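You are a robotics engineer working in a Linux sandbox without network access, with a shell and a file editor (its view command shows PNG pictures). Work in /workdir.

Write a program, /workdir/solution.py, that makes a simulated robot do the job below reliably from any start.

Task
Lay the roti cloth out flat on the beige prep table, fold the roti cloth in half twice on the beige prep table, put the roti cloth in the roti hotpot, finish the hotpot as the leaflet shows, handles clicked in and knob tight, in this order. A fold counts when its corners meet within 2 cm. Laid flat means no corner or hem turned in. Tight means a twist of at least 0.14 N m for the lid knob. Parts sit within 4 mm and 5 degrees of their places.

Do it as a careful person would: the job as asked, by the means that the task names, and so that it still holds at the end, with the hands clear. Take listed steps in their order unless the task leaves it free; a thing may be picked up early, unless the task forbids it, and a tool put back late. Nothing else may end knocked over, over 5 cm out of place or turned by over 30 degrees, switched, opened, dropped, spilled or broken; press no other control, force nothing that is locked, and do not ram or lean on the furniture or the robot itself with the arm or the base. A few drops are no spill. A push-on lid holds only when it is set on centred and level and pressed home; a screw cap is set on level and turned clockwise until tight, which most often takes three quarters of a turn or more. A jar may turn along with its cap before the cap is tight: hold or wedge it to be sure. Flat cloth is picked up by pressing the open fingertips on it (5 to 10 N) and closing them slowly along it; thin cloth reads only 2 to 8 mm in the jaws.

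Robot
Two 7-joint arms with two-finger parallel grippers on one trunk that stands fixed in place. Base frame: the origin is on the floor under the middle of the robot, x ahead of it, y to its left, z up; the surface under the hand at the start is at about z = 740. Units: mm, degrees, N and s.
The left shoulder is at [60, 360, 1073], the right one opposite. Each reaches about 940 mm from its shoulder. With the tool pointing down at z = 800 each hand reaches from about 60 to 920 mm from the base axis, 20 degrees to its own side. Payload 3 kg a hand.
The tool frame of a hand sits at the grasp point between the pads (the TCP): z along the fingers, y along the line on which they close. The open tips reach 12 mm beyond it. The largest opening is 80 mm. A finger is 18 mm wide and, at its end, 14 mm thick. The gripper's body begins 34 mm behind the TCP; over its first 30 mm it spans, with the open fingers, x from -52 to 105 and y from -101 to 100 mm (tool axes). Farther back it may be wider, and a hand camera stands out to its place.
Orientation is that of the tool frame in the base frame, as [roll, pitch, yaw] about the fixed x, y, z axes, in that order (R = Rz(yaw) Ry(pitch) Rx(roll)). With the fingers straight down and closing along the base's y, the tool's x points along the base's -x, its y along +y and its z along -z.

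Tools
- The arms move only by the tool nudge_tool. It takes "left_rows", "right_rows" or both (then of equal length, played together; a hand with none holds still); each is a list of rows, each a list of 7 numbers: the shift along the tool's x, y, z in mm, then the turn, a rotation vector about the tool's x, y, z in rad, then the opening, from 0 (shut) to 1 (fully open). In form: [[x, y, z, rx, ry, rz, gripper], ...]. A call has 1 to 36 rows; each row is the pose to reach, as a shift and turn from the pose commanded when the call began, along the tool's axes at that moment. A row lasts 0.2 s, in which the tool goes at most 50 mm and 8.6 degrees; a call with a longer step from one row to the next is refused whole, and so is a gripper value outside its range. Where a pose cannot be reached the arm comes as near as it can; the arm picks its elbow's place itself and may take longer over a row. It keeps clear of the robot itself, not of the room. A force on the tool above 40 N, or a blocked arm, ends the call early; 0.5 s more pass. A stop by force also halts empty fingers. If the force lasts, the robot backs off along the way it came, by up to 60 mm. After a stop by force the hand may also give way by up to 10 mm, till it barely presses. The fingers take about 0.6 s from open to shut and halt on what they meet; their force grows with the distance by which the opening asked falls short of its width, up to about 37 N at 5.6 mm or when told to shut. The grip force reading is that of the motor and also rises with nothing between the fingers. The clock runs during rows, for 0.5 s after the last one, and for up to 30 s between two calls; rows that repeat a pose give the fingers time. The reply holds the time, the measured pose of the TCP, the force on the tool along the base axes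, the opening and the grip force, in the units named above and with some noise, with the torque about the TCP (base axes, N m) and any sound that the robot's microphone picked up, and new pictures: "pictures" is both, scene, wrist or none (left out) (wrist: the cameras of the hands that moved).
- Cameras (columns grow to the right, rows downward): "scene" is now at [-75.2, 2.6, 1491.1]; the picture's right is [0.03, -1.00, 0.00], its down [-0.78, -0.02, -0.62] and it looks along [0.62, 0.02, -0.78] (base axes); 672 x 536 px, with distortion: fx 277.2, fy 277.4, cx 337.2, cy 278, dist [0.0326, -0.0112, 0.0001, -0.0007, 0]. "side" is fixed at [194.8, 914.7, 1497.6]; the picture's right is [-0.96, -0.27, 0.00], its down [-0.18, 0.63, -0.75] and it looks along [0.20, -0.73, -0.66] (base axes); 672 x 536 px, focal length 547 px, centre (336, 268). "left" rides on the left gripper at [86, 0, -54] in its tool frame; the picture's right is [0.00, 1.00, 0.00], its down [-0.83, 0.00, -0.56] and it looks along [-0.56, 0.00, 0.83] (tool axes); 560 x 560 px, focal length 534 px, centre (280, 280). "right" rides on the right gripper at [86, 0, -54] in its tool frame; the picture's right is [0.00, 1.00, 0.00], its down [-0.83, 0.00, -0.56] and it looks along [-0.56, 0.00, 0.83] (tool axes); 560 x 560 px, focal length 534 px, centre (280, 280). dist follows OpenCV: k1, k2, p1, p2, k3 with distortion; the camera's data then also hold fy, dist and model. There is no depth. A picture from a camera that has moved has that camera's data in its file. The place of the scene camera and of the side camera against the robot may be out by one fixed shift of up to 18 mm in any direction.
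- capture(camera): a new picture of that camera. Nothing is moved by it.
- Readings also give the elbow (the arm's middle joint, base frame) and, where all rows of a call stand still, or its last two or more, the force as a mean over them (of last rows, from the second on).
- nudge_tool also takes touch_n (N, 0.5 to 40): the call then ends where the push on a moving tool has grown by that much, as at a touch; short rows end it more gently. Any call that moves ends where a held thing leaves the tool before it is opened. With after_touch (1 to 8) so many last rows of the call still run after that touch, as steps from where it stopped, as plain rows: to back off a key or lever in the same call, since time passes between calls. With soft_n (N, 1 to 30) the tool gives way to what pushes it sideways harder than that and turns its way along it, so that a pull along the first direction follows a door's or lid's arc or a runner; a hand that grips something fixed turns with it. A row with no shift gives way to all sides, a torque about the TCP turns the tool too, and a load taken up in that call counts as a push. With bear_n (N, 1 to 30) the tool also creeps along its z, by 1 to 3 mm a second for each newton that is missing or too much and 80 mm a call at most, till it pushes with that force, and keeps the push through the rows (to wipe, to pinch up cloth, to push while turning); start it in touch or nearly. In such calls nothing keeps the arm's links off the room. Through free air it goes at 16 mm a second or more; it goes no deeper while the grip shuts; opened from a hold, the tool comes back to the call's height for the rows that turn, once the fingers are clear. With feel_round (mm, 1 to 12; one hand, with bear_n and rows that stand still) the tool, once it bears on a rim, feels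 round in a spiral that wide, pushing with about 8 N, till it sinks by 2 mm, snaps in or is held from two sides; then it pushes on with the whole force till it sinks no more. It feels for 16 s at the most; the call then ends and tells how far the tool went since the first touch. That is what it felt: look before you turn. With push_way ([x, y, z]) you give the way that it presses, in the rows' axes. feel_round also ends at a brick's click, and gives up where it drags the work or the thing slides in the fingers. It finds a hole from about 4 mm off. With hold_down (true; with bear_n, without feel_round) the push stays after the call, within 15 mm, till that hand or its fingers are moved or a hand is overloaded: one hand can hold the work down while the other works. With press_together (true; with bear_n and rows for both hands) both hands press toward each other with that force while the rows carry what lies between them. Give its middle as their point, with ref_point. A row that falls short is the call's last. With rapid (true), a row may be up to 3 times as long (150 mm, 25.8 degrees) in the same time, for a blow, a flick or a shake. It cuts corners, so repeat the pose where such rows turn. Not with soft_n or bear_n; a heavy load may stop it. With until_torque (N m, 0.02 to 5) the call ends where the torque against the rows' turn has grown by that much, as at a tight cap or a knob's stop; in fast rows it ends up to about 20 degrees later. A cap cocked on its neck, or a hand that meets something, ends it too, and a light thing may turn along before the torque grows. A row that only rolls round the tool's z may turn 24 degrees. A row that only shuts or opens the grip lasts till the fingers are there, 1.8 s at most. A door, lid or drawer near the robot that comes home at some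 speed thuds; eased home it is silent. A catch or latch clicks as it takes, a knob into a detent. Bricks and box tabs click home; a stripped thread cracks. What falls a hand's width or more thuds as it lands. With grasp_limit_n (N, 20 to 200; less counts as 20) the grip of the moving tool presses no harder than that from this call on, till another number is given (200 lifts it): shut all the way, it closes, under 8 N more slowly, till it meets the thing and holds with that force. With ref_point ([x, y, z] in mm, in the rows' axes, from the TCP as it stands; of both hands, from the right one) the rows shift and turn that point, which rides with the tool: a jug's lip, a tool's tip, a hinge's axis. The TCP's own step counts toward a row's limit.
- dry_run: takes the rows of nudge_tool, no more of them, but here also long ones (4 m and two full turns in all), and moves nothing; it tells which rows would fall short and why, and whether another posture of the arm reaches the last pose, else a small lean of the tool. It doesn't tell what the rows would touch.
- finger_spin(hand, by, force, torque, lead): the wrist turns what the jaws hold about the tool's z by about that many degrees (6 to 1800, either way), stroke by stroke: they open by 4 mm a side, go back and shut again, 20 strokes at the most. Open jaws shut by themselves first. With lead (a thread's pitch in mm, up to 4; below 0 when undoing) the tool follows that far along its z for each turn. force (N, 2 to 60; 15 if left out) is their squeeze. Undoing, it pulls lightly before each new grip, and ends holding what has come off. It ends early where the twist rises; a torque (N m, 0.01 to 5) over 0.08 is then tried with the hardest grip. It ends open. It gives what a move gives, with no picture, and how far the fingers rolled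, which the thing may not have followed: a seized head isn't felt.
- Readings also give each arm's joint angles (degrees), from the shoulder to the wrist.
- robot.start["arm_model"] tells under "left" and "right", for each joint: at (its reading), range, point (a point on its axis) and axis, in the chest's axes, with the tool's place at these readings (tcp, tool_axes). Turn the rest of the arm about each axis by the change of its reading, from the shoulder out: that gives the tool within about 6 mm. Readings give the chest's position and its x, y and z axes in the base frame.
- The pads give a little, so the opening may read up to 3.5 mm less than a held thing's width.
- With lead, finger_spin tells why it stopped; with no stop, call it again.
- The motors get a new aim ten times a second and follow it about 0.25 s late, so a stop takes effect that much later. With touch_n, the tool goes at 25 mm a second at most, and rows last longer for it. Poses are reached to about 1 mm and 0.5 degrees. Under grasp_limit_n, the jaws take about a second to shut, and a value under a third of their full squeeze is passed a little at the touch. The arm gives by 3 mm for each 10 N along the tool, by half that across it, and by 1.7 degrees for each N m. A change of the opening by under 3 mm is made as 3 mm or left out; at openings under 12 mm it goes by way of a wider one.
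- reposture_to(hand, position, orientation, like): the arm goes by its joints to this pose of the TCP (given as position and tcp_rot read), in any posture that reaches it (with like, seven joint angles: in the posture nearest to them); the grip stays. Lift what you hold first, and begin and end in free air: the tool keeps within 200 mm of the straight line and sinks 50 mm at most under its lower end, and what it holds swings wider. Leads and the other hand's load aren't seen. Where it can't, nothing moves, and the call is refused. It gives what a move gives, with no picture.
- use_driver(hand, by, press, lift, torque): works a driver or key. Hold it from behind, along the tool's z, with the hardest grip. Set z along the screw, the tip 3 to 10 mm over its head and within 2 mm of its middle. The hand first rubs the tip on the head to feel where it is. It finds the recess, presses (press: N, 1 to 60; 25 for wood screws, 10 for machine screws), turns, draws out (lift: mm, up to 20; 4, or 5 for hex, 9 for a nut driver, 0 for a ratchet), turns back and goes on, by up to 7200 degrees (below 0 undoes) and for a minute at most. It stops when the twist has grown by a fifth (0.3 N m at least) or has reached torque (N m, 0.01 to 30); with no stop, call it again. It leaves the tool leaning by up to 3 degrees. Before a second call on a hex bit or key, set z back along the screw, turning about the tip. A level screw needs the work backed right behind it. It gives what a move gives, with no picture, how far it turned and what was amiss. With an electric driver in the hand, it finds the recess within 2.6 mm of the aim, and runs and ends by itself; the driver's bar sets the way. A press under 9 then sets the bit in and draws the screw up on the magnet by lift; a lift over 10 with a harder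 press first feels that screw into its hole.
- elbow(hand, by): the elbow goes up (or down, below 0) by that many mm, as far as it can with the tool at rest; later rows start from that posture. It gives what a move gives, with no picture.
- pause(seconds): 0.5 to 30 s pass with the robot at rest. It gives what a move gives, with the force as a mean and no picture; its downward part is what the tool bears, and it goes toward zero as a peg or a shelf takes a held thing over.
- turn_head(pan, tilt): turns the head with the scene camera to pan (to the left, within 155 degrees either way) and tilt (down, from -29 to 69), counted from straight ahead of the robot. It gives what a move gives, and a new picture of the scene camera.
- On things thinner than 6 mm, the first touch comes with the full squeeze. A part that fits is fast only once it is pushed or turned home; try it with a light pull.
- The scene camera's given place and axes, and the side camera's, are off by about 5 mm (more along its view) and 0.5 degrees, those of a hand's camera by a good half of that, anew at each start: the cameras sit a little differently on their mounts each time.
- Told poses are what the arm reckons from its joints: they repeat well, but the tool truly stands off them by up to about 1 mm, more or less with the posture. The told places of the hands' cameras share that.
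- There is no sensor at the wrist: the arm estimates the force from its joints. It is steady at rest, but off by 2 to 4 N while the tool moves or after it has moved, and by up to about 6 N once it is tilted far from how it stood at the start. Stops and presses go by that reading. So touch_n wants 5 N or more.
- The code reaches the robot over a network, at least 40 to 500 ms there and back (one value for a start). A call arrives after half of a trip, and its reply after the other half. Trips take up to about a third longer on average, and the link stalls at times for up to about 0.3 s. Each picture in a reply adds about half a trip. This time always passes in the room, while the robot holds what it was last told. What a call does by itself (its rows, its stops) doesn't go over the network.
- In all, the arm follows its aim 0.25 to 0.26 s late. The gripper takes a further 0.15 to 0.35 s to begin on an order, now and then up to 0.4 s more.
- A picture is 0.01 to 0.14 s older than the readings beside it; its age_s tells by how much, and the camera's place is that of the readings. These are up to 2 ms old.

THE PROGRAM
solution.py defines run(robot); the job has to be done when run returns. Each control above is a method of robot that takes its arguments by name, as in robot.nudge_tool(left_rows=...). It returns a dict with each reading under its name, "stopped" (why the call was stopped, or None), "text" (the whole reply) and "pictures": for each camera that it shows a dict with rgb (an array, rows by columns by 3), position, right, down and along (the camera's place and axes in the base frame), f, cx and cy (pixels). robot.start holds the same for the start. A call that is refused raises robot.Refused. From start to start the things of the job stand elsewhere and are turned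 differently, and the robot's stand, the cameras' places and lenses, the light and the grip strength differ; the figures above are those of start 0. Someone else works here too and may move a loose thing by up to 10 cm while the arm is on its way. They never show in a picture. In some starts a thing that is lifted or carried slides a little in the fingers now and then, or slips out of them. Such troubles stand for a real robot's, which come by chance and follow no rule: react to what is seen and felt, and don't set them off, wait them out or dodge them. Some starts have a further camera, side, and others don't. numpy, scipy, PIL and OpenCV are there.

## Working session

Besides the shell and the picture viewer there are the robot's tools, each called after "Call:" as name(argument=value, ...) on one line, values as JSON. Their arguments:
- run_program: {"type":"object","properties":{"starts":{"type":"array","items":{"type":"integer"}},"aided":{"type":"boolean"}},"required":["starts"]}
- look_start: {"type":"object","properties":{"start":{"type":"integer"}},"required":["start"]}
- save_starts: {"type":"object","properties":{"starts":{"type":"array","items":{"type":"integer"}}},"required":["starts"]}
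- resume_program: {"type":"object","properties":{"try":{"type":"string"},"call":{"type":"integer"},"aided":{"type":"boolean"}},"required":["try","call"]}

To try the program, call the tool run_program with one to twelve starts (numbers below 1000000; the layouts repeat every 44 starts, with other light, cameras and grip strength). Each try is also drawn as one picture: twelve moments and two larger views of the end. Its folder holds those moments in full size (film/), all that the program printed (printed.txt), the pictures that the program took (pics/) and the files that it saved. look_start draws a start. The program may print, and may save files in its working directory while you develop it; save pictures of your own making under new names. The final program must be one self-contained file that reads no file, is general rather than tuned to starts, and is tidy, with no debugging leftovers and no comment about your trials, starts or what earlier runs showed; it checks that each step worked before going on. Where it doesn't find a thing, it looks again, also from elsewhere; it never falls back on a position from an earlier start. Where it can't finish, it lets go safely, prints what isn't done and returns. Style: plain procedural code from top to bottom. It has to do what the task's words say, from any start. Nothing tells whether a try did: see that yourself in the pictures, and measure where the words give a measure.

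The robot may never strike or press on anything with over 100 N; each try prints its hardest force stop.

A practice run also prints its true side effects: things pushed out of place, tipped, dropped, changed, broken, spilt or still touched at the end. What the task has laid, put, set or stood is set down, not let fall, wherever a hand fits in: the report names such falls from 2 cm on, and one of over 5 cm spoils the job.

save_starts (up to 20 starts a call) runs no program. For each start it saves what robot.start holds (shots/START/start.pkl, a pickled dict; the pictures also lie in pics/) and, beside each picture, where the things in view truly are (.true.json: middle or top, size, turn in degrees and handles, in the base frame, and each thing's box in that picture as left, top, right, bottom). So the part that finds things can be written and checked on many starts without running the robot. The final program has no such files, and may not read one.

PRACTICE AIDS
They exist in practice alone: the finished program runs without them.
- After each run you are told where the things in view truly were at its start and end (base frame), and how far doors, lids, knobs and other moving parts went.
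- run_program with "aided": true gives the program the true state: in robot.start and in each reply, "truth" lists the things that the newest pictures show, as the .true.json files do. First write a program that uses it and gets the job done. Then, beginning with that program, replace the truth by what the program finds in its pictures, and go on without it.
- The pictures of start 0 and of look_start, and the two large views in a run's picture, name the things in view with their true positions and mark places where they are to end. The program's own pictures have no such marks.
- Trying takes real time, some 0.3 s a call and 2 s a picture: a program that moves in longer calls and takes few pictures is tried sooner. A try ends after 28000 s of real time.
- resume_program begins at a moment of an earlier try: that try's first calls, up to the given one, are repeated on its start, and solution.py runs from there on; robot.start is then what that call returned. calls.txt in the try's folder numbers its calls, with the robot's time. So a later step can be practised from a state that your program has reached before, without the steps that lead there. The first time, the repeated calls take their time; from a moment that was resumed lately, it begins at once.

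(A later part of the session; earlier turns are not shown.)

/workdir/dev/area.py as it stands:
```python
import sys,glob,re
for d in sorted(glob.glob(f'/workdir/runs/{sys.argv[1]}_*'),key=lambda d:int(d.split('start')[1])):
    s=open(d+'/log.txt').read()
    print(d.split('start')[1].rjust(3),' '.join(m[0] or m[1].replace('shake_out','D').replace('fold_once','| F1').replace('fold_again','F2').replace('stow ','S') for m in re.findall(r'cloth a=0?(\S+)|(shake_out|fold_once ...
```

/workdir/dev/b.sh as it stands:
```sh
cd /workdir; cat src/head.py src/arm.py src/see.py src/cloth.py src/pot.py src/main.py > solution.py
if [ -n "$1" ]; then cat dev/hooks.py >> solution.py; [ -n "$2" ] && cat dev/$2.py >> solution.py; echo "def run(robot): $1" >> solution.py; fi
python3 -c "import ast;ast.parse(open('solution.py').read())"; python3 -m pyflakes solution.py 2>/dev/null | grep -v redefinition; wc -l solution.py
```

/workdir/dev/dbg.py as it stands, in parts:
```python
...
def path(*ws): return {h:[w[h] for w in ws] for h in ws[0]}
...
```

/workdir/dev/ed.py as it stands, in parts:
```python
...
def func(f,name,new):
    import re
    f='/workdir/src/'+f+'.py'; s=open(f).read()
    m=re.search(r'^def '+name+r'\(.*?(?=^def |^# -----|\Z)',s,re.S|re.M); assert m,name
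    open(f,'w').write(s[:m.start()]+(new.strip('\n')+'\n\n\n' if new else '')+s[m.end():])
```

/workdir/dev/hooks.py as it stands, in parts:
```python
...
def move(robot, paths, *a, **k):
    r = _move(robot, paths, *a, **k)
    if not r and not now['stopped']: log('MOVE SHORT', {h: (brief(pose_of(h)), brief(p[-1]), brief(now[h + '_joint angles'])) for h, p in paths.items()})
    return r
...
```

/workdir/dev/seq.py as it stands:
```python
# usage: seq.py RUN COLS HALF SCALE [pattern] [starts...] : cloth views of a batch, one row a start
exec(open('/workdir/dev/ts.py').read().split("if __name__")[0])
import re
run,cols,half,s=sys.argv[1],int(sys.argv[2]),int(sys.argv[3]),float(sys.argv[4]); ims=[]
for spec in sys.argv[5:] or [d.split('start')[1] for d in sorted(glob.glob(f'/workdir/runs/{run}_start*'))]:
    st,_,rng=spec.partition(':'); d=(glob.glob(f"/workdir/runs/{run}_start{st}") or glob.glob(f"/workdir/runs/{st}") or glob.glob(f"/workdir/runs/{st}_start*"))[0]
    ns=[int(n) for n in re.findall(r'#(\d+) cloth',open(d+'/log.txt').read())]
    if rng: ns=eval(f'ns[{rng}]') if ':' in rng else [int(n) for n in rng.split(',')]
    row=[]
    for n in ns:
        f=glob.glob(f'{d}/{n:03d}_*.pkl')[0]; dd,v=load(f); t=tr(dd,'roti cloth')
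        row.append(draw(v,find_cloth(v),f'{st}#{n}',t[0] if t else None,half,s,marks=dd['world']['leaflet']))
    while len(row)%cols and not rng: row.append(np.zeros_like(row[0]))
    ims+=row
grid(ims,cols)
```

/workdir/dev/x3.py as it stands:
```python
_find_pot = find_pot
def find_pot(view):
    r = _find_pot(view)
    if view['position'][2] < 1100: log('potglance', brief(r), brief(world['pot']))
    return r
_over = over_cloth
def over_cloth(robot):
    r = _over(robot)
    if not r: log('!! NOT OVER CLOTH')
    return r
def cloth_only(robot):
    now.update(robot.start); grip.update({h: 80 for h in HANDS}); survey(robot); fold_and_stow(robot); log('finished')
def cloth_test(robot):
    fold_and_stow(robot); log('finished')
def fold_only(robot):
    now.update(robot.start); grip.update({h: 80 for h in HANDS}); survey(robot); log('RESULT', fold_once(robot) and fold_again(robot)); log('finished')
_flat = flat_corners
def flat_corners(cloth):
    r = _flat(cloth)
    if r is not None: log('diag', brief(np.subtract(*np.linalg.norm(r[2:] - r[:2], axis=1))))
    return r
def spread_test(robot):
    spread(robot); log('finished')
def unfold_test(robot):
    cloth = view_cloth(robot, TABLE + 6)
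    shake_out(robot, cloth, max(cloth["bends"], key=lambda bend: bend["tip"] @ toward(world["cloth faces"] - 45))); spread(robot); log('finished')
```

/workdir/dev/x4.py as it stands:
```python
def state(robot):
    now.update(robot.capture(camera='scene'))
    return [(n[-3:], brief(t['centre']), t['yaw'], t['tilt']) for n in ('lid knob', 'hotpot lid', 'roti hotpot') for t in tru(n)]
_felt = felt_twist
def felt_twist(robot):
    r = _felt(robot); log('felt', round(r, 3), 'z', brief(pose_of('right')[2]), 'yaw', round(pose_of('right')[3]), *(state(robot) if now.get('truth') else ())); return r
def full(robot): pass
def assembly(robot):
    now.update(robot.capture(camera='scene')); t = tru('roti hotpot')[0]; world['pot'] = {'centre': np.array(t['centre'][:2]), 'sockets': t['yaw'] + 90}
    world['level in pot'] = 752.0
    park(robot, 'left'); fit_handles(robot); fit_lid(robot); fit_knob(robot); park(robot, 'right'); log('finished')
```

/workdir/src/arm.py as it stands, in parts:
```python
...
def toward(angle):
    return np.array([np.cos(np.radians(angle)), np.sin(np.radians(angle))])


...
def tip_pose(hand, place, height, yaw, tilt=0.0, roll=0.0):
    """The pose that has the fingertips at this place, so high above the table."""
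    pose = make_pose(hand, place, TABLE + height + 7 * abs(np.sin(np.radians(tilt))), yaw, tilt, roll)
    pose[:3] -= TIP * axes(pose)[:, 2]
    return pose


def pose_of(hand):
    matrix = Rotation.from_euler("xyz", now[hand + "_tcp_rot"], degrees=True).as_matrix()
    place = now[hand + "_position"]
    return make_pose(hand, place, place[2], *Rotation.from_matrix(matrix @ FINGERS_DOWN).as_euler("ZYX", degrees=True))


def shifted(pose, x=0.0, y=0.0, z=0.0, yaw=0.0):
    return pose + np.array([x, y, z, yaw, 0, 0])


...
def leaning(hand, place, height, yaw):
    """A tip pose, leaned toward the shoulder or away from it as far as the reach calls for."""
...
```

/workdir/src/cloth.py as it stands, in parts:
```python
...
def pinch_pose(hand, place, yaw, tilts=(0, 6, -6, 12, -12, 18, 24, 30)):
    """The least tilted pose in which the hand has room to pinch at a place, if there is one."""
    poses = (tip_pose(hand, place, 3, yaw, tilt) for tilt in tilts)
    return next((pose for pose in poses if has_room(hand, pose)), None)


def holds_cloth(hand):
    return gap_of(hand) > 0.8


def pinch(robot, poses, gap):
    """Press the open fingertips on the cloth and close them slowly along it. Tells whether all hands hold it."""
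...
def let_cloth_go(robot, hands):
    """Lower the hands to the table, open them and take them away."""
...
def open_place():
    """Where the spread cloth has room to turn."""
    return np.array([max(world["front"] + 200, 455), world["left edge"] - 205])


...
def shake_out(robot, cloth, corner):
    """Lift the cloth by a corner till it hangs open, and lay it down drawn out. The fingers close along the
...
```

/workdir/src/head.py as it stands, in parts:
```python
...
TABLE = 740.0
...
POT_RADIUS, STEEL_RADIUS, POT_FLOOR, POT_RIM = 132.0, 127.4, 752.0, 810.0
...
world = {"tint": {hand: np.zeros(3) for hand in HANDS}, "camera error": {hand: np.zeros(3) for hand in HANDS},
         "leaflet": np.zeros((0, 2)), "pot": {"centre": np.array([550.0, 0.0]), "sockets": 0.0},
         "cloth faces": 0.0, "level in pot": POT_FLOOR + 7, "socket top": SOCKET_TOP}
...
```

```bash
cd /workdir; for r in 086 087 088; do cut -c1-80 runs/${r}_start*/log.txt | grep -v slide; done; python3 dev/seq.py x 7 200 0.6 086_start23 087_start23 088_start10
```

```text
   148  #1 cloth a=0.50 [452,324] P86 W100 P100 D100 box [278,138.5,0.5] ('[[516
   148  shake_out (call 59)
   148   pinch {left:[491.2,215.9,755,40,0,0]} (call 59)
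   161    -> True gaps 1.8 50.4
   174   let_cloth_go (call 64)
   179  spread (call 68)
   184   #2 cloth a=0.53 [493,422] P99 P50 P89 P58 box [239.7,216.3,35.3] ('[[38
   210   #5 cloth a=0.91 [515,420] P92 W100 P100 P98 box [259.7,281.3,79.4] ('[[
   235   #7 cloth a=0.95 [494,440] W100 P100 D100 P87 box [270.1,281.7,-30] ('[[
   261   #9 cloth a=0.94 [494,447] D100 P100 W100 P100 box [272.2,274.3,-228.4] 
   280   #11 cloth a=0.93 [499,444] D100 P100 W100 P100 box [272.5,273,-220] ('[
   313   #14 cloth a=0.99 [500,406] W100 P100 D100 P100 box [273,278,-90] ('[[37
   313   diag -3.1
   313   -> [[363,279.3],[633.1,266.9],[634,543.8],[369.3,542.9]] gaps 79.5 50.4
   313  finished
   313  END cpu 13 {left:[0.4,-0.4,2] right:[0,0,0]}
   190  #1 cloth a=0.25 [453,482] P78 D88 P100 W100 box [137.8,137.4,-2] ('[[516
   190  shake_out (call 77)
   190   pinch {left:[490.7,441.8,755,43.5,0,0]} (call 77)
   204    -> True gaps 1.8 50.4
   216   let_cloth_go (call 82)
   222  spread (call 86)
   226   #2 cloth a=0.58 [510,443] D84 P100 box [279.5,219.5,41.1] ('[[617,414,7
   249   #4 cloth a=0.67 [497,419] D89 P100 P60 box [330.3,206.4,-1.5] ('[[570,3
   275   #6 cloth a=0.92 [492,409] P100 W100 P97 D89 box [278.8,269.9,-150.5] ('
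   303   reposture left [-55.4,-45.5,52.8,145,5.3,50.8,-117.4] [-21.4,-29,23.2,1
   305   #8 cloth a=0.96 [499,449] P99 D100 P100 W100 box [279.6,272.9,-320.4] (
   330   #10 cloth a=0.97 [497,439] D100 P100 W100 P97 box [275.8,273.7,-419.3] 
   359   reposture left [-68.3,-62.2,61.8,143.8,27.3,57.2,-132.9] [-16.4,-28.2,1
   361   #12 cloth a=0.98 [497,447] W100 P100 D100 P100 box [276.5,276.1,-587.4]
   361   diag 8.6
   385   #14 cloth a=0.97 [496,447] P100 D100 P100 W100 box [275,274.4,-673.6] (
   408   #16 cloth a=0.97 [500,445] P100 W100 P100 D100 box [275.3,273.5,-586.5]
   408   diag 6.7
   408   -> [[493.3,255.8],[688.2,444.3],[508.8,636.3],[314.2,456.4]] gaps 79.8 
   408  finished
   408  END cpu 13 {left:[0.4,-0.4,2] right:[0,0,0]}
   210  #1 cloth a=0.26 [448,478] D63 P92 W100 P100 box [139.8,136.1,-0.8] ('[[5
   210  shake_out (call 86)
   210   pinch {left:[487.4,434.9,755,45.3,0,0]} (call 86)
   227    -> True gaps 1.7 50.0
   239   let_cloth_go (call 91)
   243  spread (call 94)
   247   #2 cloth a=0.25 [449,475] D85 P70 W100 P100 box [140,138,0] ('[[507,417
   271   reposture left [74.2,-48.2,-52.2,138.5,-67.8,94.3,-63.4] [-21,-29,23.3,
   276   #5 cloth a=0.25 [495,324] P100 D100 P65 W100 box [140,140,90] ('[[559,3
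   302   #8 cloth a=0.26 [493,321] W100 P100 D100 P60 box [140,139,180] ('[[433,
   322   #10 cloth a=0.26 [482,498] W100 P100 D99 P66 box [141,139,180] ('[[422,
   322   shake_out (call 127)
   322    pinch {left:[522.8,457.8,755,47.3,0,0]} (call 127)
   339     -> True gaps 1.3 50.0
   339    !! stopped in row 3 (left hand): the held thing left the tool; the com
   349    let_cloth_go (call 133)
   358   #11 cloth a=0.25 [480,501] W100 P94 P59 P62 box [143,139,180] ('[[421,5
   379   #14 cloth a=0.25 [494,326] W100 P77 P59 P58 box [143.4,138.4,168.9] ('[
   402   #17 cloth a=0.25 [496,329] W100 P68 P65 P58 box [142,138,180] ('[[436,3
   434   #20 cloth a=0.25 [495,339] P66 W100 P77 P58 box [142.9,137.6,309.2] ('[
   434   shake_out (call 171)
   434    pinch {left:[500,389.1,755,-185.5,0,0]} (call 171)
   451     -> True gaps 1.7 50.0
   465    let_cloth_go (call 176)
   476   #22 cloth a=0.25 [494,329] P61 P67 W100 P80 box [143.4,137.5,308.3] ('[
   507   #25 cloth a=0.25 [497,321] W100 P73 P60 P63 box [142.7,138,169] ('[[449
   529   #27 cloth a=0.26 [497,509] W100 P72 P54 P61 box [143.2,138.5,168.7] ('[
   561   #30 cloth a=0.25 [496,337] P69 W100 P71 P56 box [141.9,138.1,298.7] ('[
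   561   shake_out (call 213)
   561    pinch {left:[510.2,385.7,755,-15.9,0,0]} (call 213)
   578     -> True gaps 1.9 50.0
   590    let_cloth_go (call 218)
   601   #32 cloth a=0.25 [492,326] P70 W100 P82 D57 box [143.1,137,297.6] ('[[4
   632   #35 cloth a=0.25 [498,324] W100 P80 D56 P56 box [142.4,138.7,169] ('[[4
   655   #38 cloth a=0.25 [496,328] W100 P77 D58 P60 box [141.5,138.3,169.1] ('[
   688   #41 cloth a=0.25 [495,337] P65 W100 P81 D61 box [143.3,138,298.4] ('[[4
   688   shake_out (call 258)
   688    pinch {left:[509.6,385.8,755,-16.4,0,0]} (call 258)
   708     -> True gaps 2.1 50.0
   720    let_cloth_go (call 267)
   730   #42 cloth a=0.31 [502,374] P90 D64 box [201.2,156.1,314] ('[[513,372,74
   759   reposture left [137.2,36.8,-137.2,144.9,-9.8,51,-106] [-20.8,-28.9,23.2
   765   #44 cloth a=0.41 [503,373] D95 box [231.4,178.9,487.2] ('[[538,494,741]
   799   #47 cloth a=0.50 [497,351] D66 W98 P100 D89 box [214,221,540] ('[[420,3
   822   #49 cloth a=0.84 [496,416] P100 W100 P100 D94 box [242.6,282.7,648.6] (
   849   #52 cloth a=0.99 [500,414] W99 P100 D99 P100 box [279.3,273,552] ('[[34
   849   diag 3.3
   849   -> [[399.9,253.4],[654.3,310.7],[604.6,574.1],[339.3,518.3]] gaps 79.8 
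   849  finished
   849  END cpu 38 {left:[-0,-0.6,-1.9] right:[0,0,0]}
```

View /workdir/dev/v.png

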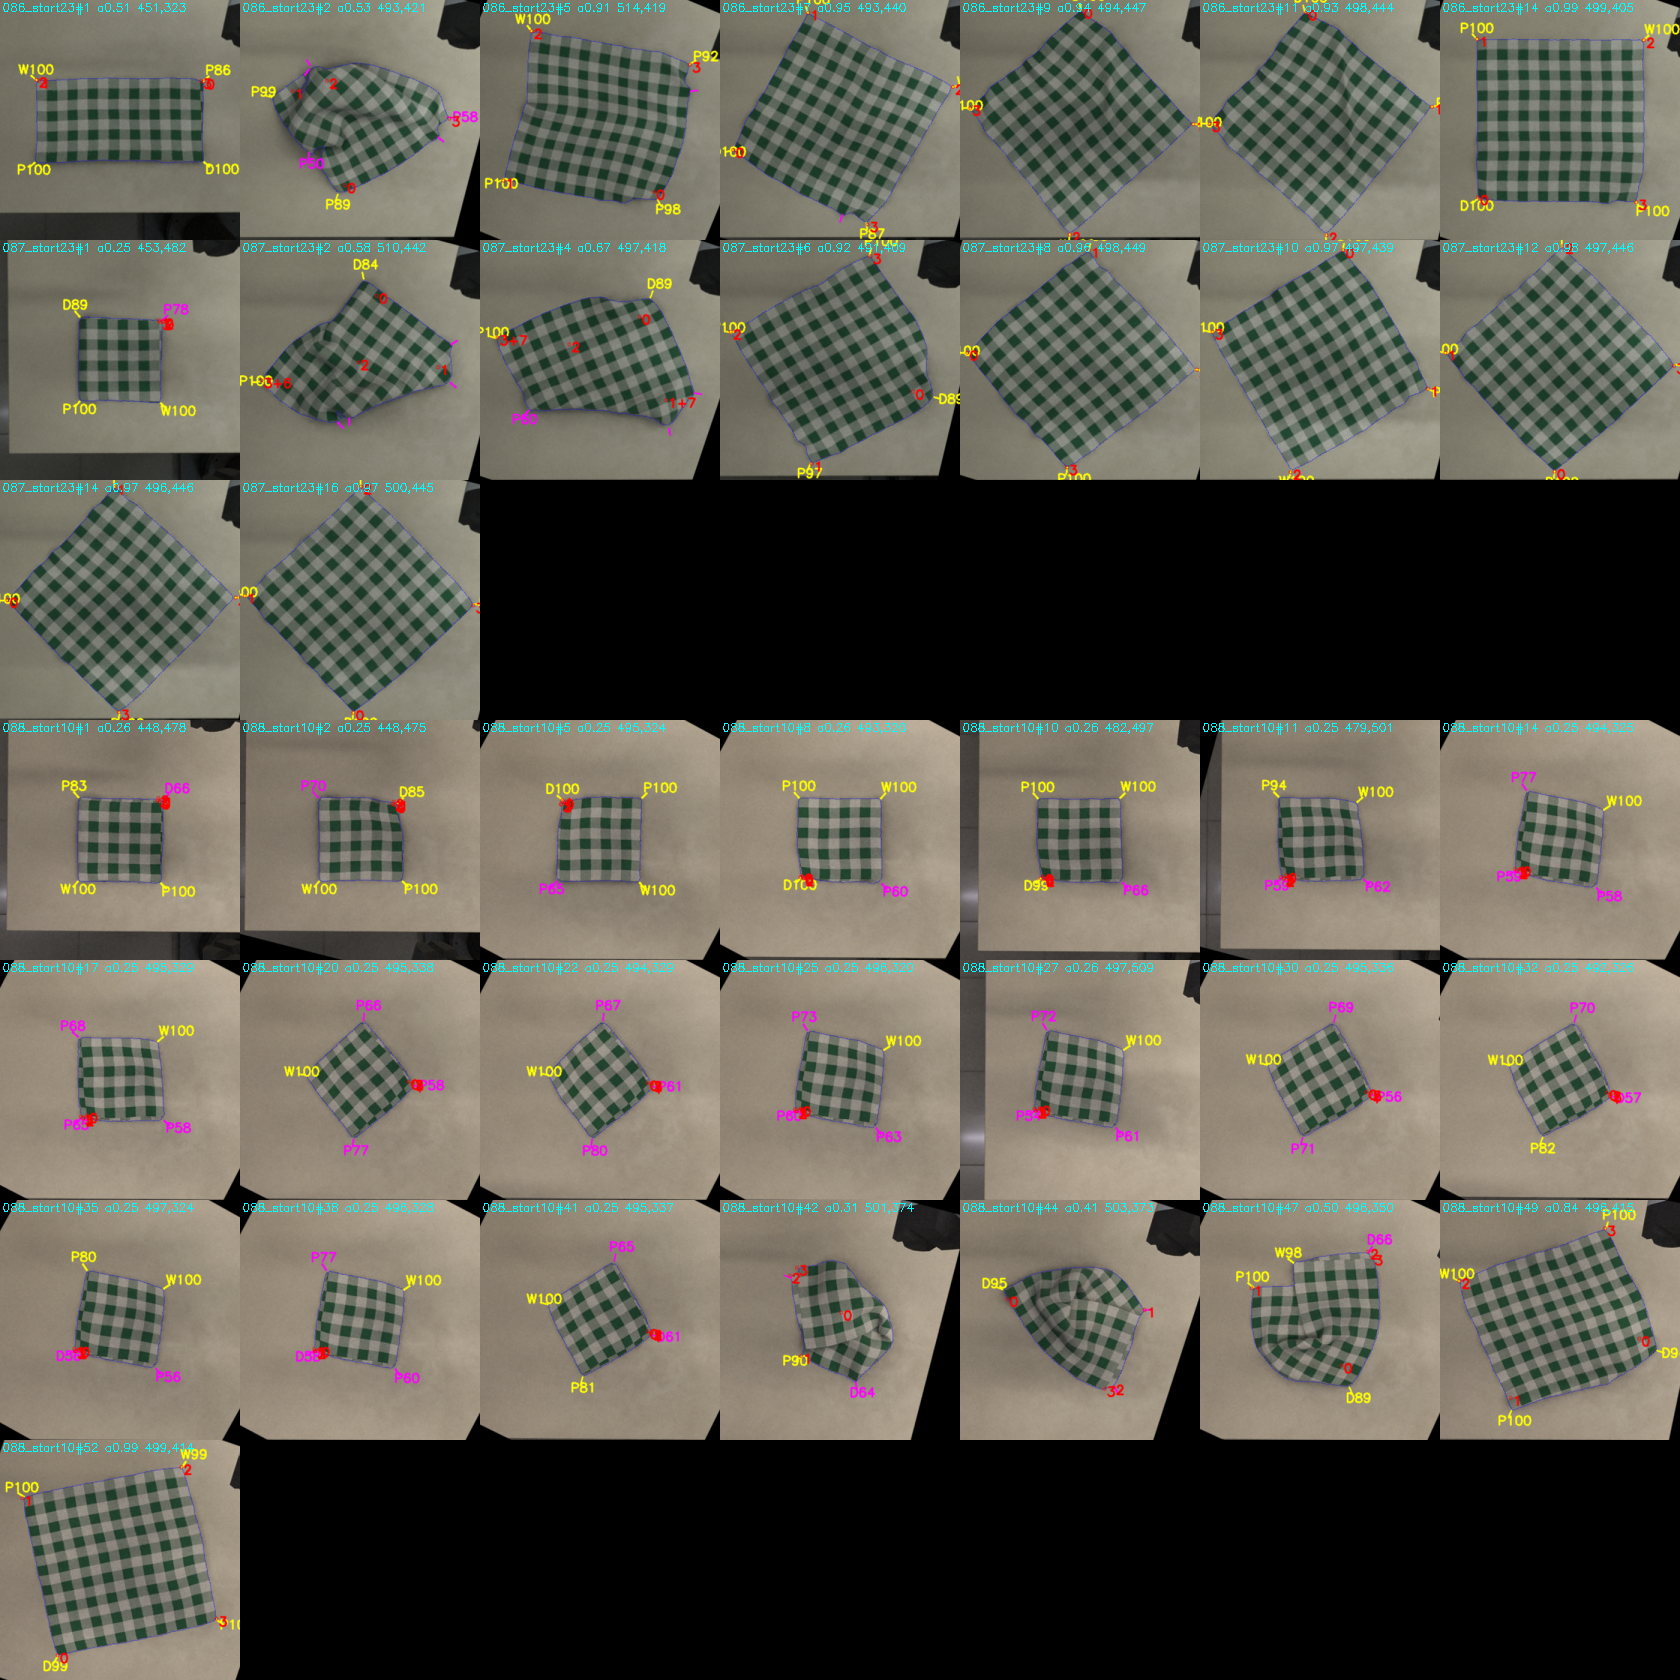

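```bash
cd /workdir; sed -n 86,96p runs/088_start10/calls.txt | cut -c1-250; python3 - <<'E'
import sys,re; sys.path.insert(0,'/workdir/dev'); from ed import *
f='cloth'
func(f,'shake_out','''def shake_out(robot, cloth, corner):
    """Lift the cloth by a corner till it hangs open, and lay it down drawn out. The fingers close along the
    diagonal, as a ridge that runs along it would fold the cloth."""
    out, place = corner["out"], open_place()
    poses = [pinch_pose("left", corner["tip"] - inset * toward(out), out + turn)
             for inset in (48, 65, 90) for turn in (90, -90, 60, -60, 120, -120)]
    if np.linalg.norm(cloth["centre"] - world["pot"]["centre"]) < POT_RADIUS:
        poses = [leaning("left", world["pot"]["centre"], POT_FLOOR - TABLE + 7, 0)]
    pose = next((pose for pose in poses if pose is not None), None)
    lay = [tip_pose("left", place + [0, y], height, 0) for y, height in ((160, 360), (160, 300), (80, 160), (-90, 25), (-170, 15))]
    for gap in (46, 58):
        if pose is not None and pinch(robot, {"left": pose}, gap):
            if move(robot, {"left": [shifted(pose_of("left"), z=150), lay[0]]}, step=25, hold=5) and holds_cloth("left"):
                move(robot, {"left": lay[1:]}, step=20)
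                world["cloth"] = place
                break
    let_cloth_go(robot, ["left"])
''')
E
cat dev/x3.py dev/x4.py > dev/x9.py; sh dev/b.sh "dev(robot)" x9
```

```text
86 210.0 s capture
87 217.2 s nudge_tool
88 218.0 s nudge_tool
89 226.6 s nudge_tool
90 232.2 s nudge_tool
91 238.6 s nudge_tool
92 240.4 s nudge_tool
93 241.6 s nudge_tool
94 242.6 s nudge_tool
95 247.2 s nudge_tool
96 247.3 s capture
1336 solution.py
```

Call:
run_program(starts=[0,27,28,30,31,32,33,34,35,18], aided=true)

```text
start 0: the program ran to its end; ended at 652 s after 256 calls; force stops 3, the hardest at 40 N; side effects: none; picture: runs/089_start0/film.png
truly, at the start (base frame, mm): roti cloth middle [502.0, 112.0, 754.0], its own corners [[405.0, 108.0, 741.0], [485.0, 157.0, 741.0], [635.0, 146.0, 741.0], [540.0, 54.0, 803.0]], 29% lying open; beige prep table top [645.0, -180.0, 740.0], turned -90.0 degrees; roti hotpot top [487.0, -90.0, 752.0], turned 168.0 degrees; roti hotpot middle [487.0, -90.0, 775.0], turned 168.0 degrees; hotpot lid middle [488.0, -652.0, 758.0], turned 89.0 degrees; lid knob middle [350.0, -384.0, 758.0], turned -96.0 degrees; hotpot handle middle [398.0, -389.0, 778.0], turned -96.0 degrees; hotpot handle middle [462.0, -395.0, 778.0], turned -96.0 degrees; handle tray middle [410.0, -390.0, 750.0], turned -96.0 degrees; hotpot leaflet middle [807.0, -46.0, 873.0], turned -92.0 degrees
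truly, at the end (base frame, mm): roti cloth middle [481.0, -60.0, 755.0], its own corners [[428.0, 12.0, 753.0], [419.0, 3.0, 756.0], [424.0, 11.0, 754.0], [427.0, 10.0, 753.0]], 27% lying open; beige prep table top [645.0, -180.0, 740.0], turned -90.0 degrees; roti hotpot top [487.0, -89.0, 752.0], turned 167.0 degrees; roti hotpot middle [487.0, -89.0, 775.0], turned 167.0 degrees; hotpot lid middle [487.0, -89.0, 821.0], turned 151.0 degrees; lid knob middle [487.0, -89.0, 845.0], turned -24.0 degrees; hotpot handle middle [520.0, 57.0, 813.0], turned -13.0 degrees; hotpot handle middle [454.0, -234.0, 813.0], turned 167.0 degrees; handle tray middle [410.0, -390.0, 750.0], turned -96.0 degrees
The cloth lies folded in the hotpot, and the hotpot is finished.

start 27: the program ran to its end; ended at 702 s after 297 calls; force stops 0; side effects: none; picture: runs/089_start27/film.png
truly, at the start (base frame, mm): roti cloth middle [463.0, 150.0, 753.0], its own corners [[379.0, 170.0, 741.0], [462.0, 205.0, 741.0], [588.0, 172.0, 741.0], [540.0, 160.0, 783.0]], 28% lying open; beige prep table top [695.0, -130.0, 740.0], turned -90.0 degrees; roti hotpot top [539.0, -95.0, 752.0], turned -80.0 degrees; roti hotpot middle [539.0, -95.0, 775.0], turned -80.0 degrees; hotpot lid middle [485.0, -627.0, 758.0], turned -155.0 degrees; lid knob middle [431.0, -347.0, 758.0], turned -96.0 degrees; hotpot handle middle [479.0, -352.0, 778.0], turned -96.0 degrees; hotpot handle middle [543.0, -358.0, 778.0], turned -96.0 degrees; handle tray middle [491.0, -353.0, 750.0], turned -96.0 degrees; hotpot leaflet middle [859.0, 72.0, 873.0], turned -95.0 degrees
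truly, at the end (base frame, mm): roti cloth middle [539.0, -95.0, 755.0], its own corners [[479.0, -25.0, 753.0], [476.0, -27.0, 754.0], [479.0, -32.0, 755.0], [483.0, -26.0, 753.0]], 27% lying open; beige prep table top [695.0, -130.0, 740.0], turned -90.0 degrees; roti hotpot top [543.0, -93.0, 752.0], turned -80.0 degrees; roti hotpot middle [543.0, -93.0, 775.0], turned -80.0 degrees; hotpot lid middle [544.0, -92.0, 821.0], turned -100.0 degrees; lid knob middle [544.0, -92.0, 845.0], turned -28.0 degrees; hotpot handle middle [396.0, -118.0, 813.0], turned -80.0 degrees; hotpot handle middle [690.0, -68.0, 813.0], turned -80.0 degrees; handle tray middle [491.0, -353.0, 750.0], turned -96.0 degrees
The cloth lies folded in the hotpot, and the hotpot is finished.

start 28: the program ran to its end; ended at 605 s after 270 calls; force stops 0; side effects: none; picture: runs/089_start28/film.png
truly, at the start (base frame, mm): roti cloth middle [484.0, 236.0, 753.0], its own corners [[415.0, 281.0, 741.0], [532.0, 307.0, 741.0], [628.0, 251.0, 741.0], [464.0, 155.0, 741.0]], 37% lying open; beige prep table top [695.0, -80.0, 740.0], turned -90.0 degrees; roti hotpot top [502.0, -6.0, 752.0], turned -166.0 degrees; roti hotpot middle [502.0, -6.0, 775.0], turned -166.0 degrees; hotpot lid middle [455.0, -542.0, 758.0], turned 11.0 degrees; lid knob middle [399.0, -290.0, 758.0], turned -79.0 degrees; hotpot handle middle [446.0, -281.0, 778.0], turned -79.0 degrees; hotpot handle middle [509.0, -269.0, 778.0], turned -79.0 degrees; handle tray middle [458.0, -279.0, 750.0], turned -79.0 degrees; hotpot leaflet middle [829.0, 67.0, 873.0], turned -79.0 degrees
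truly, at the end (base frame, mm): roti cloth middle [500.0, -7.0, 756.0], its own corners [[437.0, 62.0, 756.0], [440.0, 62.0, 755.0], [453.0, 65.0, 754.0], [440.0, 56.0, 754.0]], 27% lying open; beige prep table top [695.0, -80.0, 740.0], turned -90.0 degrees; roti hotpot top [504.0, -4.0, 752.0], turned -168.0 degrees; roti hotpot middle [504.0, -4.0, 775.0], turned -168.0 degrees; hotpot lid middle [506.0, -3.0, 821.0], turned 59.0 degrees; lid knob middle [506.0, -3.0, 845.0], turned -9.0 degrees; hotpot handle middle [474.0, 142.0, 813.0], turned -169.0 degrees; hotpot handle middle [534.0, -150.0, 813.0], turned -168.0 degrees; handle tray middle [458.0, -279.0, 750.0], turned -79.0 degrees
The cloth lies folded in the hotpot, and the hotpot is finished.

start 30: the program ran to its end; ended at 561 s after 246 calls; force stops 0; side effects: none; picture: runs/089_start30/film.png
truly, at the start (base frame, mm): roti cloth middle [517.0, 200.0, 755.0], its own corners [[426.0, 215.0, 741.0], [517.0, 242.0, 741.0], [633.0, 257.0, 741.0], [560.0, 93.0, 741.0]], 31% lying open; beige prep table top [695.0, -80.0, 740.0], turned -90.0 degrees; roti hotpot top [453.0, -4.0, 752.0], turned 58.0 degrees; roti hotpot middle [453.0, -4.0, 775.0], turned 58.0 degrees; hotpot lid middle [460.0, -595.0, 758.0], turned 48.0 degrees; lid knob middle [402.0, -287.0, 758.0], turned -97.0 degrees; hotpot handle middle [449.0, -294.0, 778.0], turned -97.0 degrees; hotpot handle middle [513.0, -302.0, 778.0], turned -97.0 degrees; handle tray middle [461.0, -295.0, 750.0], turned -97.0 degrees; hotpot leaflet middle [853.0, 91.0, 873.0], turned -82.0 degrees
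truly, at the end (base frame, mm): roti cloth middle [453.0, -6.0, 755.0], its own corners [[388.0, 61.0, 754.0], [387.0, 60.0, 753.0], [393.0, 61.0, 753.0], [391.0, 50.0, 755.0]], 27% lying open; beige prep table top [695.0, -80.0, 740.0], turned -90.0 degrees; roti hotpot top [455.0, -4.0, 752.0], turned 58.0 degrees; roti hotpot middle [455.0, -4.0, 775.0], turned 58.0 degrees; hotpot lid middle [457.0, -4.0, 821.0], turned 117.0 degrees; lid knob middle [457.0, -4.0, 845.0], turned -14.0 degrees; hotpot handle middle [582.0, -82.0, 813.0], turned -122.0 degrees; hotpot handle middle [328.0, 73.0, 813.0], turned -121.0 degrees; handle tray middle [461.0, -295.0, 750.0], turned -97.0 degrees
The cloth lies folded in the hotpot, and the hotpot is finished.

start 31: the program ran to its end; ended at 552 s after 248 calls; force stops 0; side effects: none; picture: runs/089_start31/film.png
truly, at the start (base frame, mm): roti cloth middle [516.0, 111.0, 750.0], its own corners [[404.0, 96.0, 741.0], [482.0, 182.0, 741.0], [616.0, 236.0, 741.0], [612.0, 58.0, 741.0]], 47% lying open; beige prep table top [645.0, -180.0, 740.0], turned -90.0 degrees; roti hotpot top [488.0, -104.0, 752.0], turned 8.0 degrees; roti hotpot middle [488.0, -104.0, 775.0], turned 8.0 degrees; hotpot lid middle [495.0, -682.0, 758.0], turned -37.0 degrees; lid knob middle [379.0, -364.0, 758.0], turned -99.0 degrees; hotpot handle middle [426.0, -371.0, 778.0], turned -99.0 degrees; hotpot handle middle [489.0, -380.0, 778.0], turned -99.0 degrees; handle tray middle [438.0, -373.0, 750.0], turned -99.0 degrees; hotpot leaflet middle [810.0, -64.0, 873.0], turned -93.0 degrees
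truly, at the end (base frame, mm): roti cloth middle [487.0, -93.0, 754.0], its own corners [[424.0, -30.0, 756.0], [425.0, -23.0, 755.0], [425.0, -22.0, 754.0], [431.0, -27.0, 753.0]], 27% lying open; beige prep table top [645.0, -180.0, 740.0], turned -90.0 degrees; roti hotpot top [490.0, -100.0, 752.0], turned 6.0 degrees; roti hotpot middle [490.0, -100.0, 775.0], turned 6.0 degrees; hotpot lid middle [492.0, -99.0, 821.0], turned 6.0 degrees; lid knob middle [492.0, -99.0, 845.0], turned -52.0 degrees; hotpot handle middle [505.0, -248.0, 813.0], turned -174.0 degrees; hotpot handle middle [476.0, 48.0, 813.0], turned -174.0 degrees; handle tray middle [438.0, -373.0, 750.0], turned -99.0 degrees
The cloth lies folded in the hotpot, and the hotpot is finished.

start 32: the program ran to its end; ended at 471 s after 200 calls; force stops 0; side effects: none; picture: runs/089_start32/film.png
truly, at the start (base frame, mm): roti cloth middle [697.0, 165.0, 756.0], its own corners [[602.0, 154.0, 741.0], [646.0, 206.0, 741.0], [821.0, 233.0, 741.0], [778.0, 165.0, 762.0]], 29% lying open; beige prep table top [795.0, -130.0, 740.0], turned -90.0 degrees; roti hotpot top [667.0, -51.0, 752.0], turned -86.0 degrees; roti hotpot middle [667.0, -51.0, 775.0], turned -86.0 degrees; hotpot lid middle [585.0, -628.0, 758.0], turned 45.0 degrees; lid knob middle [542.0, -330.0, 758.0], turned -83.0 degrees; hotpot handle middle [590.0, -325.0, 778.0], turned -83.0 degrees; hotpot handle middle [653.0, -317.0, 778.0], turned -83.0 degrees; handle tray middle [602.0, -323.0, 750.0], turned -83.0 degrees
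truly, at the end (base frame, mm): roti cloth middle [665.0, -48.0, 755.0], its own corners [[596.0, 15.0, 753.0], [602.0, 16.0, 753.0], [605.0, 19.0, 753.0], [599.0, 6.0, 755.0]], 27% lying open; beige prep table top [795.0, -130.0, 740.0], turned -90.0 degrees; roti hotpot top [667.0, -51.0, 752.0], turned -86.0 degrees; roti hotpot middle [667.0, -51.0, 775.0], turned -86.0 degrees; hotpot lid middle [585.0, -628.0, 758.0], turned 45.0 degrees; lid knob middle [548.0, -331.0, 758.0], turned -82.0 degrees; hotpot handle middle [596.0, -325.0, 778.0], turned -82.0 degrees; hotpot handle middle [659.0, -316.0, 778.0], turned -82.0 degrees; handle tray middle [608.0, -323.0, 750.0], turned -82.0 degrees
Stopped: the handle doesn't go in. Not done: click the handles in, put the lid on, screw the knob tight.

start 33: the program ran to its end; ended at 600 s after 250 calls; force stops 0; side effects: none; picture: runs/089_start33/film.png
truly, at the start (base frame, mm): roti cloth middle [645.0, 76.0, 753.0], its own corners [[557.0, 84.0, 741.0], [638.0, 121.0, 741.0], [769.0, 114.0, 741.0], [718.0, -7.0, 741.0]], 31% lying open; roti hotpot top [631.0, -113.0, 752.0], turned -132.0 degrees; roti hotpot middle [631.0, -113.0, 775.0], turned -132.0 degrees; hotpot lid middle [660.0, -676.0, 758.0], turned 16.0 degrees; lid knob middle [529.0, -407.0, 758.0], turned -88.0 degrees; hotpot handle middle [577.0, -406.0, 778.0], turned -88.0 degrees; hotpot handle middle [641.0, -403.0, 778.0], turned -88.0 degrees; handle tray middle [589.0, -405.0, 750.0], turned -88.0 degrees
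truly, at the end (base frame, mm): roti cloth middle [628.0, -114.0, 755.0], its own corners [[565.0, -46.0, 754.0], [566.0, -48.0, 753.0], [570.0, -46.0, 753.0], [566.0, -54.0, 757.0]], 27% lying open; beige prep table top [795.0, -180.0, 740.0], turned -90.0 degrees; roti hotpot top [630.0, -113.0, 752.0], turned -132.0 degrees; roti hotpot middle [630.0, -113.0, 775.0], turned -132.0 degrees; hotpot lid middle [631.0, -111.0, 821.0], turned 59.0 degrees; lid knob middle [631.0, -111.0, 845.0], turned -27.0 degrees; hotpot handle middle [520.0, -12.0, 813.0], turned -133.0 degrees; hotpot handle middle [740.0, -213.0, 813.0], turned -133.0 degrees; handle tray middle [589.0, -405.0, 750.0], turned -88.0 degrees
The cloth lies folded in the hotpot, and the hotpot is finished.

start 34: the program ran to its end; ended at 1235 s after 465 calls; force stops 2, the hardest at 40 N; side effects: none; picture: runs/089_start34/film.png
truly, at the start (base frame, mm): roti cloth middle [438.0, 228.0, 764.0], its own corners [[335.0, 233.0, 741.0], [433.0, 272.0, 741.0], [584.0, 278.0, 741.0], [410.0, 169.0, 803.0]], 31% lying open; beige prep table top [645.0, -30.0, 740.0], turned -90.0 degrees; roti hotpot top [485.0, 61.0, 752.0], turned 133.0 degrees; roti hotpot middle [485.0, 61.0, 775.0], turned 133.0 degrees; hotpot lid middle [503.0, -521.0, 758.0], turned 94.0 degrees; lid knob middle [348.0, -253.0, 758.0], turned -89.0 degrees; hotpot handle middle [396.0, -252.0, 778.0], turned -89.0 degrees; hotpot handle middle [460.0, -252.0, 778.0], turned -89.0 degrees; hotpot leaflet middle [813.0, 127.0, 873.0], turned -92.0 degrees; handle tray middle [408.0, -252.0, 750.0], turned -89.0 degrees
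truly, at the end (base frame, mm): roti cloth middle [485.0, 68.0, 755.0], its own corners [[423.0, 126.0, 762.0], [425.0, 138.0, 753.0], [423.0, 136.0, 753.0], [426.0, 130.0, 764.0]], 26% lying open; beige prep table top [645.0, -30.0, 740.0], turned -90.0 degrees; roti hotpot top [489.0, 64.0, 752.0], turned 132.0 degrees; roti hotpot middle [489.0, 64.0, 775.0], turned 132.0 degrees; hotpot lid middle [491.0, 66.0, 821.0], turned 148.0 degrees; lid knob middle [491.0, 66.0, 845.0], turned -10.0 degrees; hotpot handle middle [379.0, -36.0, 813.0], turned -48.0 degrees; hotpot handle middle [599.0, 165.0, 813.0], turned -48.0 degrees; handle tray middle [408.0, -252.0, 750.0], turned -89.0 degrees
The cloth lies folded in the hotpot, and the hotpot is finished.

start 35: the program ran to its end; ended at 656 s after 290 calls; force stops 0; side effects: none; picture: runs/089_start35/film.png
truly, at the start (base frame, mm): roti cloth middle [534.0, 112.0, 755.0], its own corners [[447.0, 122.0, 741.0], [533.0, 164.0, 741.0], [653.0, 161.0, 741.0], [532.0, 12.0, 741.0]], 32% lying open; beige prep table top [695.0, -180.0, 740.0], turned -90.0 degrees; roti hotpot top [546.0, -131.0, 752.0], turned 76.0 degrees; roti hotpot middle [546.0, -131.0, 775.0], turned 76.0 degrees; hotpot lid middle [579.0, -736.0, 758.0], turned 48.0 degrees; lid knob middle [429.0, -390.0, 758.0], turned -92.0 degrees; hotpot handle middle [477.0, -391.0, 778.0], turned -92.0 degrees; hotpot handle middle [541.0, -394.0, 778.0], turned -92.0 degrees; handle tray middle [489.0, -392.0, 750.0], turned -92.0 degrees; hotpot leaflet middle [862.0, 8.0, 873.0], turned -87.0 degrees
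truly, at the end (base frame, mm): roti cloth middle [550.0, -144.0, 754.0], its own corners [[484.0, -83.0, 757.0], [484.0, -79.0, 756.0], [485.0, -77.0, 754.0], [491.0, -80.0, 753.0]], 28% lying open; beige prep table top [695.0, -180.0, 740.0], turned -90.0 degrees; roti hotpot top [554.0, -141.0, 752.0], turned 77.0 degrees; roti hotpot middle [554.0, -141.0, 775.0], turned 77.0 degrees; hotpot lid middle [554.0, -143.0, 821.0], turned 109.0 degrees; lid knob middle [503.0, -413.0, 761.0], turned -119.0 degrees; hotpot handle middle [408.0, -107.0, 813.0], turned -103.0 degrees; hotpot handle middle [699.0, -175.0, 813.0], turned -103.0 degrees; handle tray middle [482.0, -395.0, 750.0], turned -91.0 degrees
Stopped: the knob can't be gripped. Not done: screw the knob tight.

start 18: the program ran to its end; ended at 579 s after 248 calls; force stops 2, the hardest at 40 N; side effects: none; picture: runs/089_start18/film.png
truly, at the start (base frame, mm): roti cloth middle [453.0, 283.0, 754.0], its own corners [[365.0, 278.0, 741.0], [448.0, 323.0, 741.0], [581.0, 346.0, 741.0], [493.0, 237.0, 745.0]], 35% lying open; beige prep table top [645.0, -30.0, 740.0], turned -90.0 degrees; roti hotpot top [474.0, 43.0, 752.0], turned 133.0 degrees; roti hotpot middle [474.0, 43.0, 775.0], turned 133.0 degrees; hotpot lid middle [470.0, -539.0, 758.0], turned -29.0 degrees; lid knob middle [358.0, -244.0, 758.0], turned -89.0 degrees; hotpot handle middle [406.0, -243.0, 778.0], turned -89.0 degrees; hotpot handle middle [470.0, -242.0, 778.0], turned -89.0 degrees; hotpot leaflet middle [809.0, 129.0, 873.0], turned -92.0 degrees; handle tray middle [418.0, -243.0, 750.0], turned -89.0 degrees
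truly, at the end (base frame, mm): roti cloth middle [473.0, 52.0, 754.0], its own corners [[416.0, 124.0, 753.0], [412.0, 115.0, 755.0], [413.0, 124.0, 754.0], [415.0, 121.0, 753.0]], 26% lying open; beige prep table top [645.0, -30.0, 740.0], turned -90.0 degrees; roti hotpot top [476.0, 49.0, 752.0], turned 130.0 degrees; roti hotpot middle [476.0, 49.0, 775.0], turned 130.0 degrees; hotpot lid middle [478.0, 49.0, 821.0], turned 41.0 degrees; lid knob middle [478.0, 49.0, 845.0], turned -2.0 degrees; hotpot handle middle [361.0, -46.0, 813.0], turned -50.0 degrees; hotpot handle middle [591.0, 144.0, 813.0], turned -50.0 degrees; handle tray middle [418.0, -243.0, 750.0], turned -89.0 degrees
The cloth lies folded in the hotpot, and the hotpot is finished.
```

```bash
cd /workdir; python3 dev/area.py 089 | cut -c1-220; python3 dev/t19.py 089; grep -h "!!" runs/089_*/log.txt | grep -v "snap\|click" | cut -c1-150
```

```text
  0 | F1 .28 .31 .59 !! OFF .59 !! !! OFF .59 .98 .50 F2 .50 .48 .25 S .25 .26 .23 .19 !! MOVE SHORT !! !! !! finished t= 652
 18 | F1 .34 .48 .77 !! .99 .98 .50 F2 .50 .47 .25 S .25 .25 .23 .19 !! MOVE SHORT !! !! !! finished t= 579
 27 | F1 .26 .28 .32 .32 .31 D .37 .48 .97 .97 .50 F2 .50 .48 .25 S .25 .26 .23 .18 !! MOVE SHORT !! !! !! finished t= 702
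 28 | F1 .36 .57 .95 .98 .99 .99 .50 .50 F2 .50 .50 .48 .26 S .26 .26 .25 .22 !! MOVE SHORT !! !! finished t= 605
 30 | F1 .29 .60 .97 .97 .98 .50 F2 .51 .50 .25 S .25 .25 .25 .22 !! !! MOVE SHORT !! finished t= 561
 31 | F1 .46 .63 .98 .50 F2 .50 .49 .26 S .26 .26 .25 .21 !! MOVE SHORT !! !! !! !! finished t= 552
 32 | F1 .28 .33 .45 .99 .99 .50 F2 .50 .51 .26 S .26 .26 .25 .21 MOVE SHORT MOVE SHORT MOVE SHORT MOVE SHORT MOVE SHORT Stopped: the handle doesn't go in. Not done: click the handles in, put the lid on, screw the knob t
 33 | F1 .30 .32 .45 .99 .98 .99 .50 F2 .50 .50 .26 S .26 .26 .25 .21 !! !! MOVE SHORT !! finished t= 600
 34 | F1 .33 .58 .86 .98 .97 !! OFF .97 !! .98 .50 F2 .50 .48 .25 S .25 .25 .22 .19 | F1 .20 D .25 .25 .26 .26 D .37 .50 .92 .94 .98 .95 .99 .98 .99 .50 F2 .51 .49 .25 S .25 .26 .25 .21 !! MOVE SHORT !! !! finished t= 12
 35 | F1 .30 .64 .96 .96 .50 F2 .50 .49 .25 S .25 .25 .24 .21 !! !! MOVE SHORT !! Stopped: the knob can't be gripped. Not done: screw the knob tight. t= 656
089_start0  strip dx [1, 1, 1] dy 4 -1 end err -0 z [-6, -7] | y -3   0  -5 x  1  -2  -5 ( 7) | y -2  -1  -9 x -2  -5  -9 (13)
089_start18 strip dx [1, 3, -1] dy 7 3 end err -1 z [-5, -5] | y -6   4  -1 x -1  -1   0 (10) | y -3   1  -9 x -1  -3  -4 (10)
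089_start27 strip dx [-5, -2, -5] dy 4 -1 end err 0 z [12, -9] | y -3   1  -3 x  5  -1   0 ( 7) | y -1  -2  -6 x  3  -3  -1 ( 6)
089_start28 strip dx [0, 1, -12] dy -267 274 end err -144 z [-4, 1] | y-15  -2  -1 x  2   2  15 (19) | y -6   1   3 x  3   2  15 (15)
089_start30 strip dx [-7, 5, -6] dy -2 5 end err 3 z [-3, -2] | y  1   3  -5 x  4   2   7 ( 9) | y  1   2  -9 x  6   1   4 (11)
089_start31 strip dx [-7, -5, 0] dy 5 0 end err -2 z [-8, -6] | y -4  -1   6 x  7   2   2 (11) | y -4  -8   0 x  6   0   0 ( 8)
089_start32 strip dx [-7, 2, -6] dy -4 3 end err -2 z [-2, -3] | y  3   4  -1 x  3  -4   0 ( 7) | y  3  -1 -10 x  3  -6  -3 (14)
089_start33 strip dx [-5, 0, -9] dy -3 2 end err -1 z [-4, -4] | y  2   8   4 x  4   2   6 ( 8) | y  1   1  -7 x  4  -1   1 ( 9)
089_start34 strip dx [0, 1, 6] dy 0 -1 end err 0 z [-6, -6] | y -1  -6   2 x  0   0   0 ( 8) | y -1 -12  -3 x -2  -6  -4 (13)
089_start34 strip dx [2, -3, -1] dy 1 1 end err 1 z [-10, -9] | y -2  -4  -3 x -2   1   3 (10) | y -1 -12  -8 x -2  -3   1 (15)
089_start35 strip dx [-8, -2, 2] dy 4 2 end err 0 z [-11, -7] | y -5  -4  -1 x  7   0   0 ( 8) | y -3  -6  -2 x  6  -1  -2 ( 8)
   103    !! stopped in row 6 (left hand): the force on the tool passed its limit at 40 N (the readings are from after the stop); the commanded pose i
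   118    !! stopped in row 3 (left hand): the force on the tool passed its limit at 40 N (the readings are from after the stop); the commanded pose i
   120    !! stopped in row 5 (left hand): the force on the tool passed its limit at 40 N (the readings are from after the stop); the commanded pose i
   571   !! stopped in row 8 (right hand): the torque grew by the amount asked; the commanded pose is now the measured one (call 218)
   635   !! stopped in row 8 (right hand): the torque grew by the amount asked; the commanded pose is now the measured one (call 248)
    92    !! stopped in row 3 (left hand): the force on the tool passed its limit at 40 N (the readings are from after the stop); the commanded pose i
   390    !! stopped in row 1 (right hand): the force on the tool passed its limit at 40 N (the readings are from after the stop); the commanded pose 
   564   !! stopped in row 3 (right hand): the torque grew by the amount asked; the commanded pose is now the measured one (call 240)
   497    !! stopped in row 5 (right hand): the held thing left the tool; the commanded pose is now the measured one (call 196)
   687   !! stopped in row 4 (right hand): the torque grew by the amount asked; the commanded pose is now the measured one (call 289)
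   590   !! stopped in row 4 (right hand): the torque grew by the amount asked; the commanded pose is now the measured one (call 262)
   546   !! stopped in row 3 (right hand): the torque grew by the amount asked; the commanded pose is now the measured one (call 238)
   352    !! stopped in row 5 (right hand): the held thing left the tool; the commanded pose is now the measured one (call 152)
   375    !! heard: thud stopped in row 10 (right hand): the held thing left the tool; the commanded pose is now the measured one (call 162)
   538   !! stopped in row 4 (right hand): the torque grew by the amount asked; the commanded pose is now the measured one (call 240)
   584   !! stopped in row 4 (right hand): the torque grew by the amount asked; the commanded pose is now the measured one (call 242)
   163    !! stopped in row 7 (left hand): the force on the tool passed its limit at 40 N (the readings are from after the stop); the commanded pose i
   182    !! stopped in row 1 (left hand): the force on the tool passed its limit at 40 N (the readings are from after the stop); the commanded pose i
  1217   !! stopped in row 4 (right hand): the torque grew by the amount asked; the commanded pose is now the measured one (call 457)
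   411    !! stopped in row 14 (right hand): the held thing left the tool; the commanded pose is now the measured one (call 173)
```

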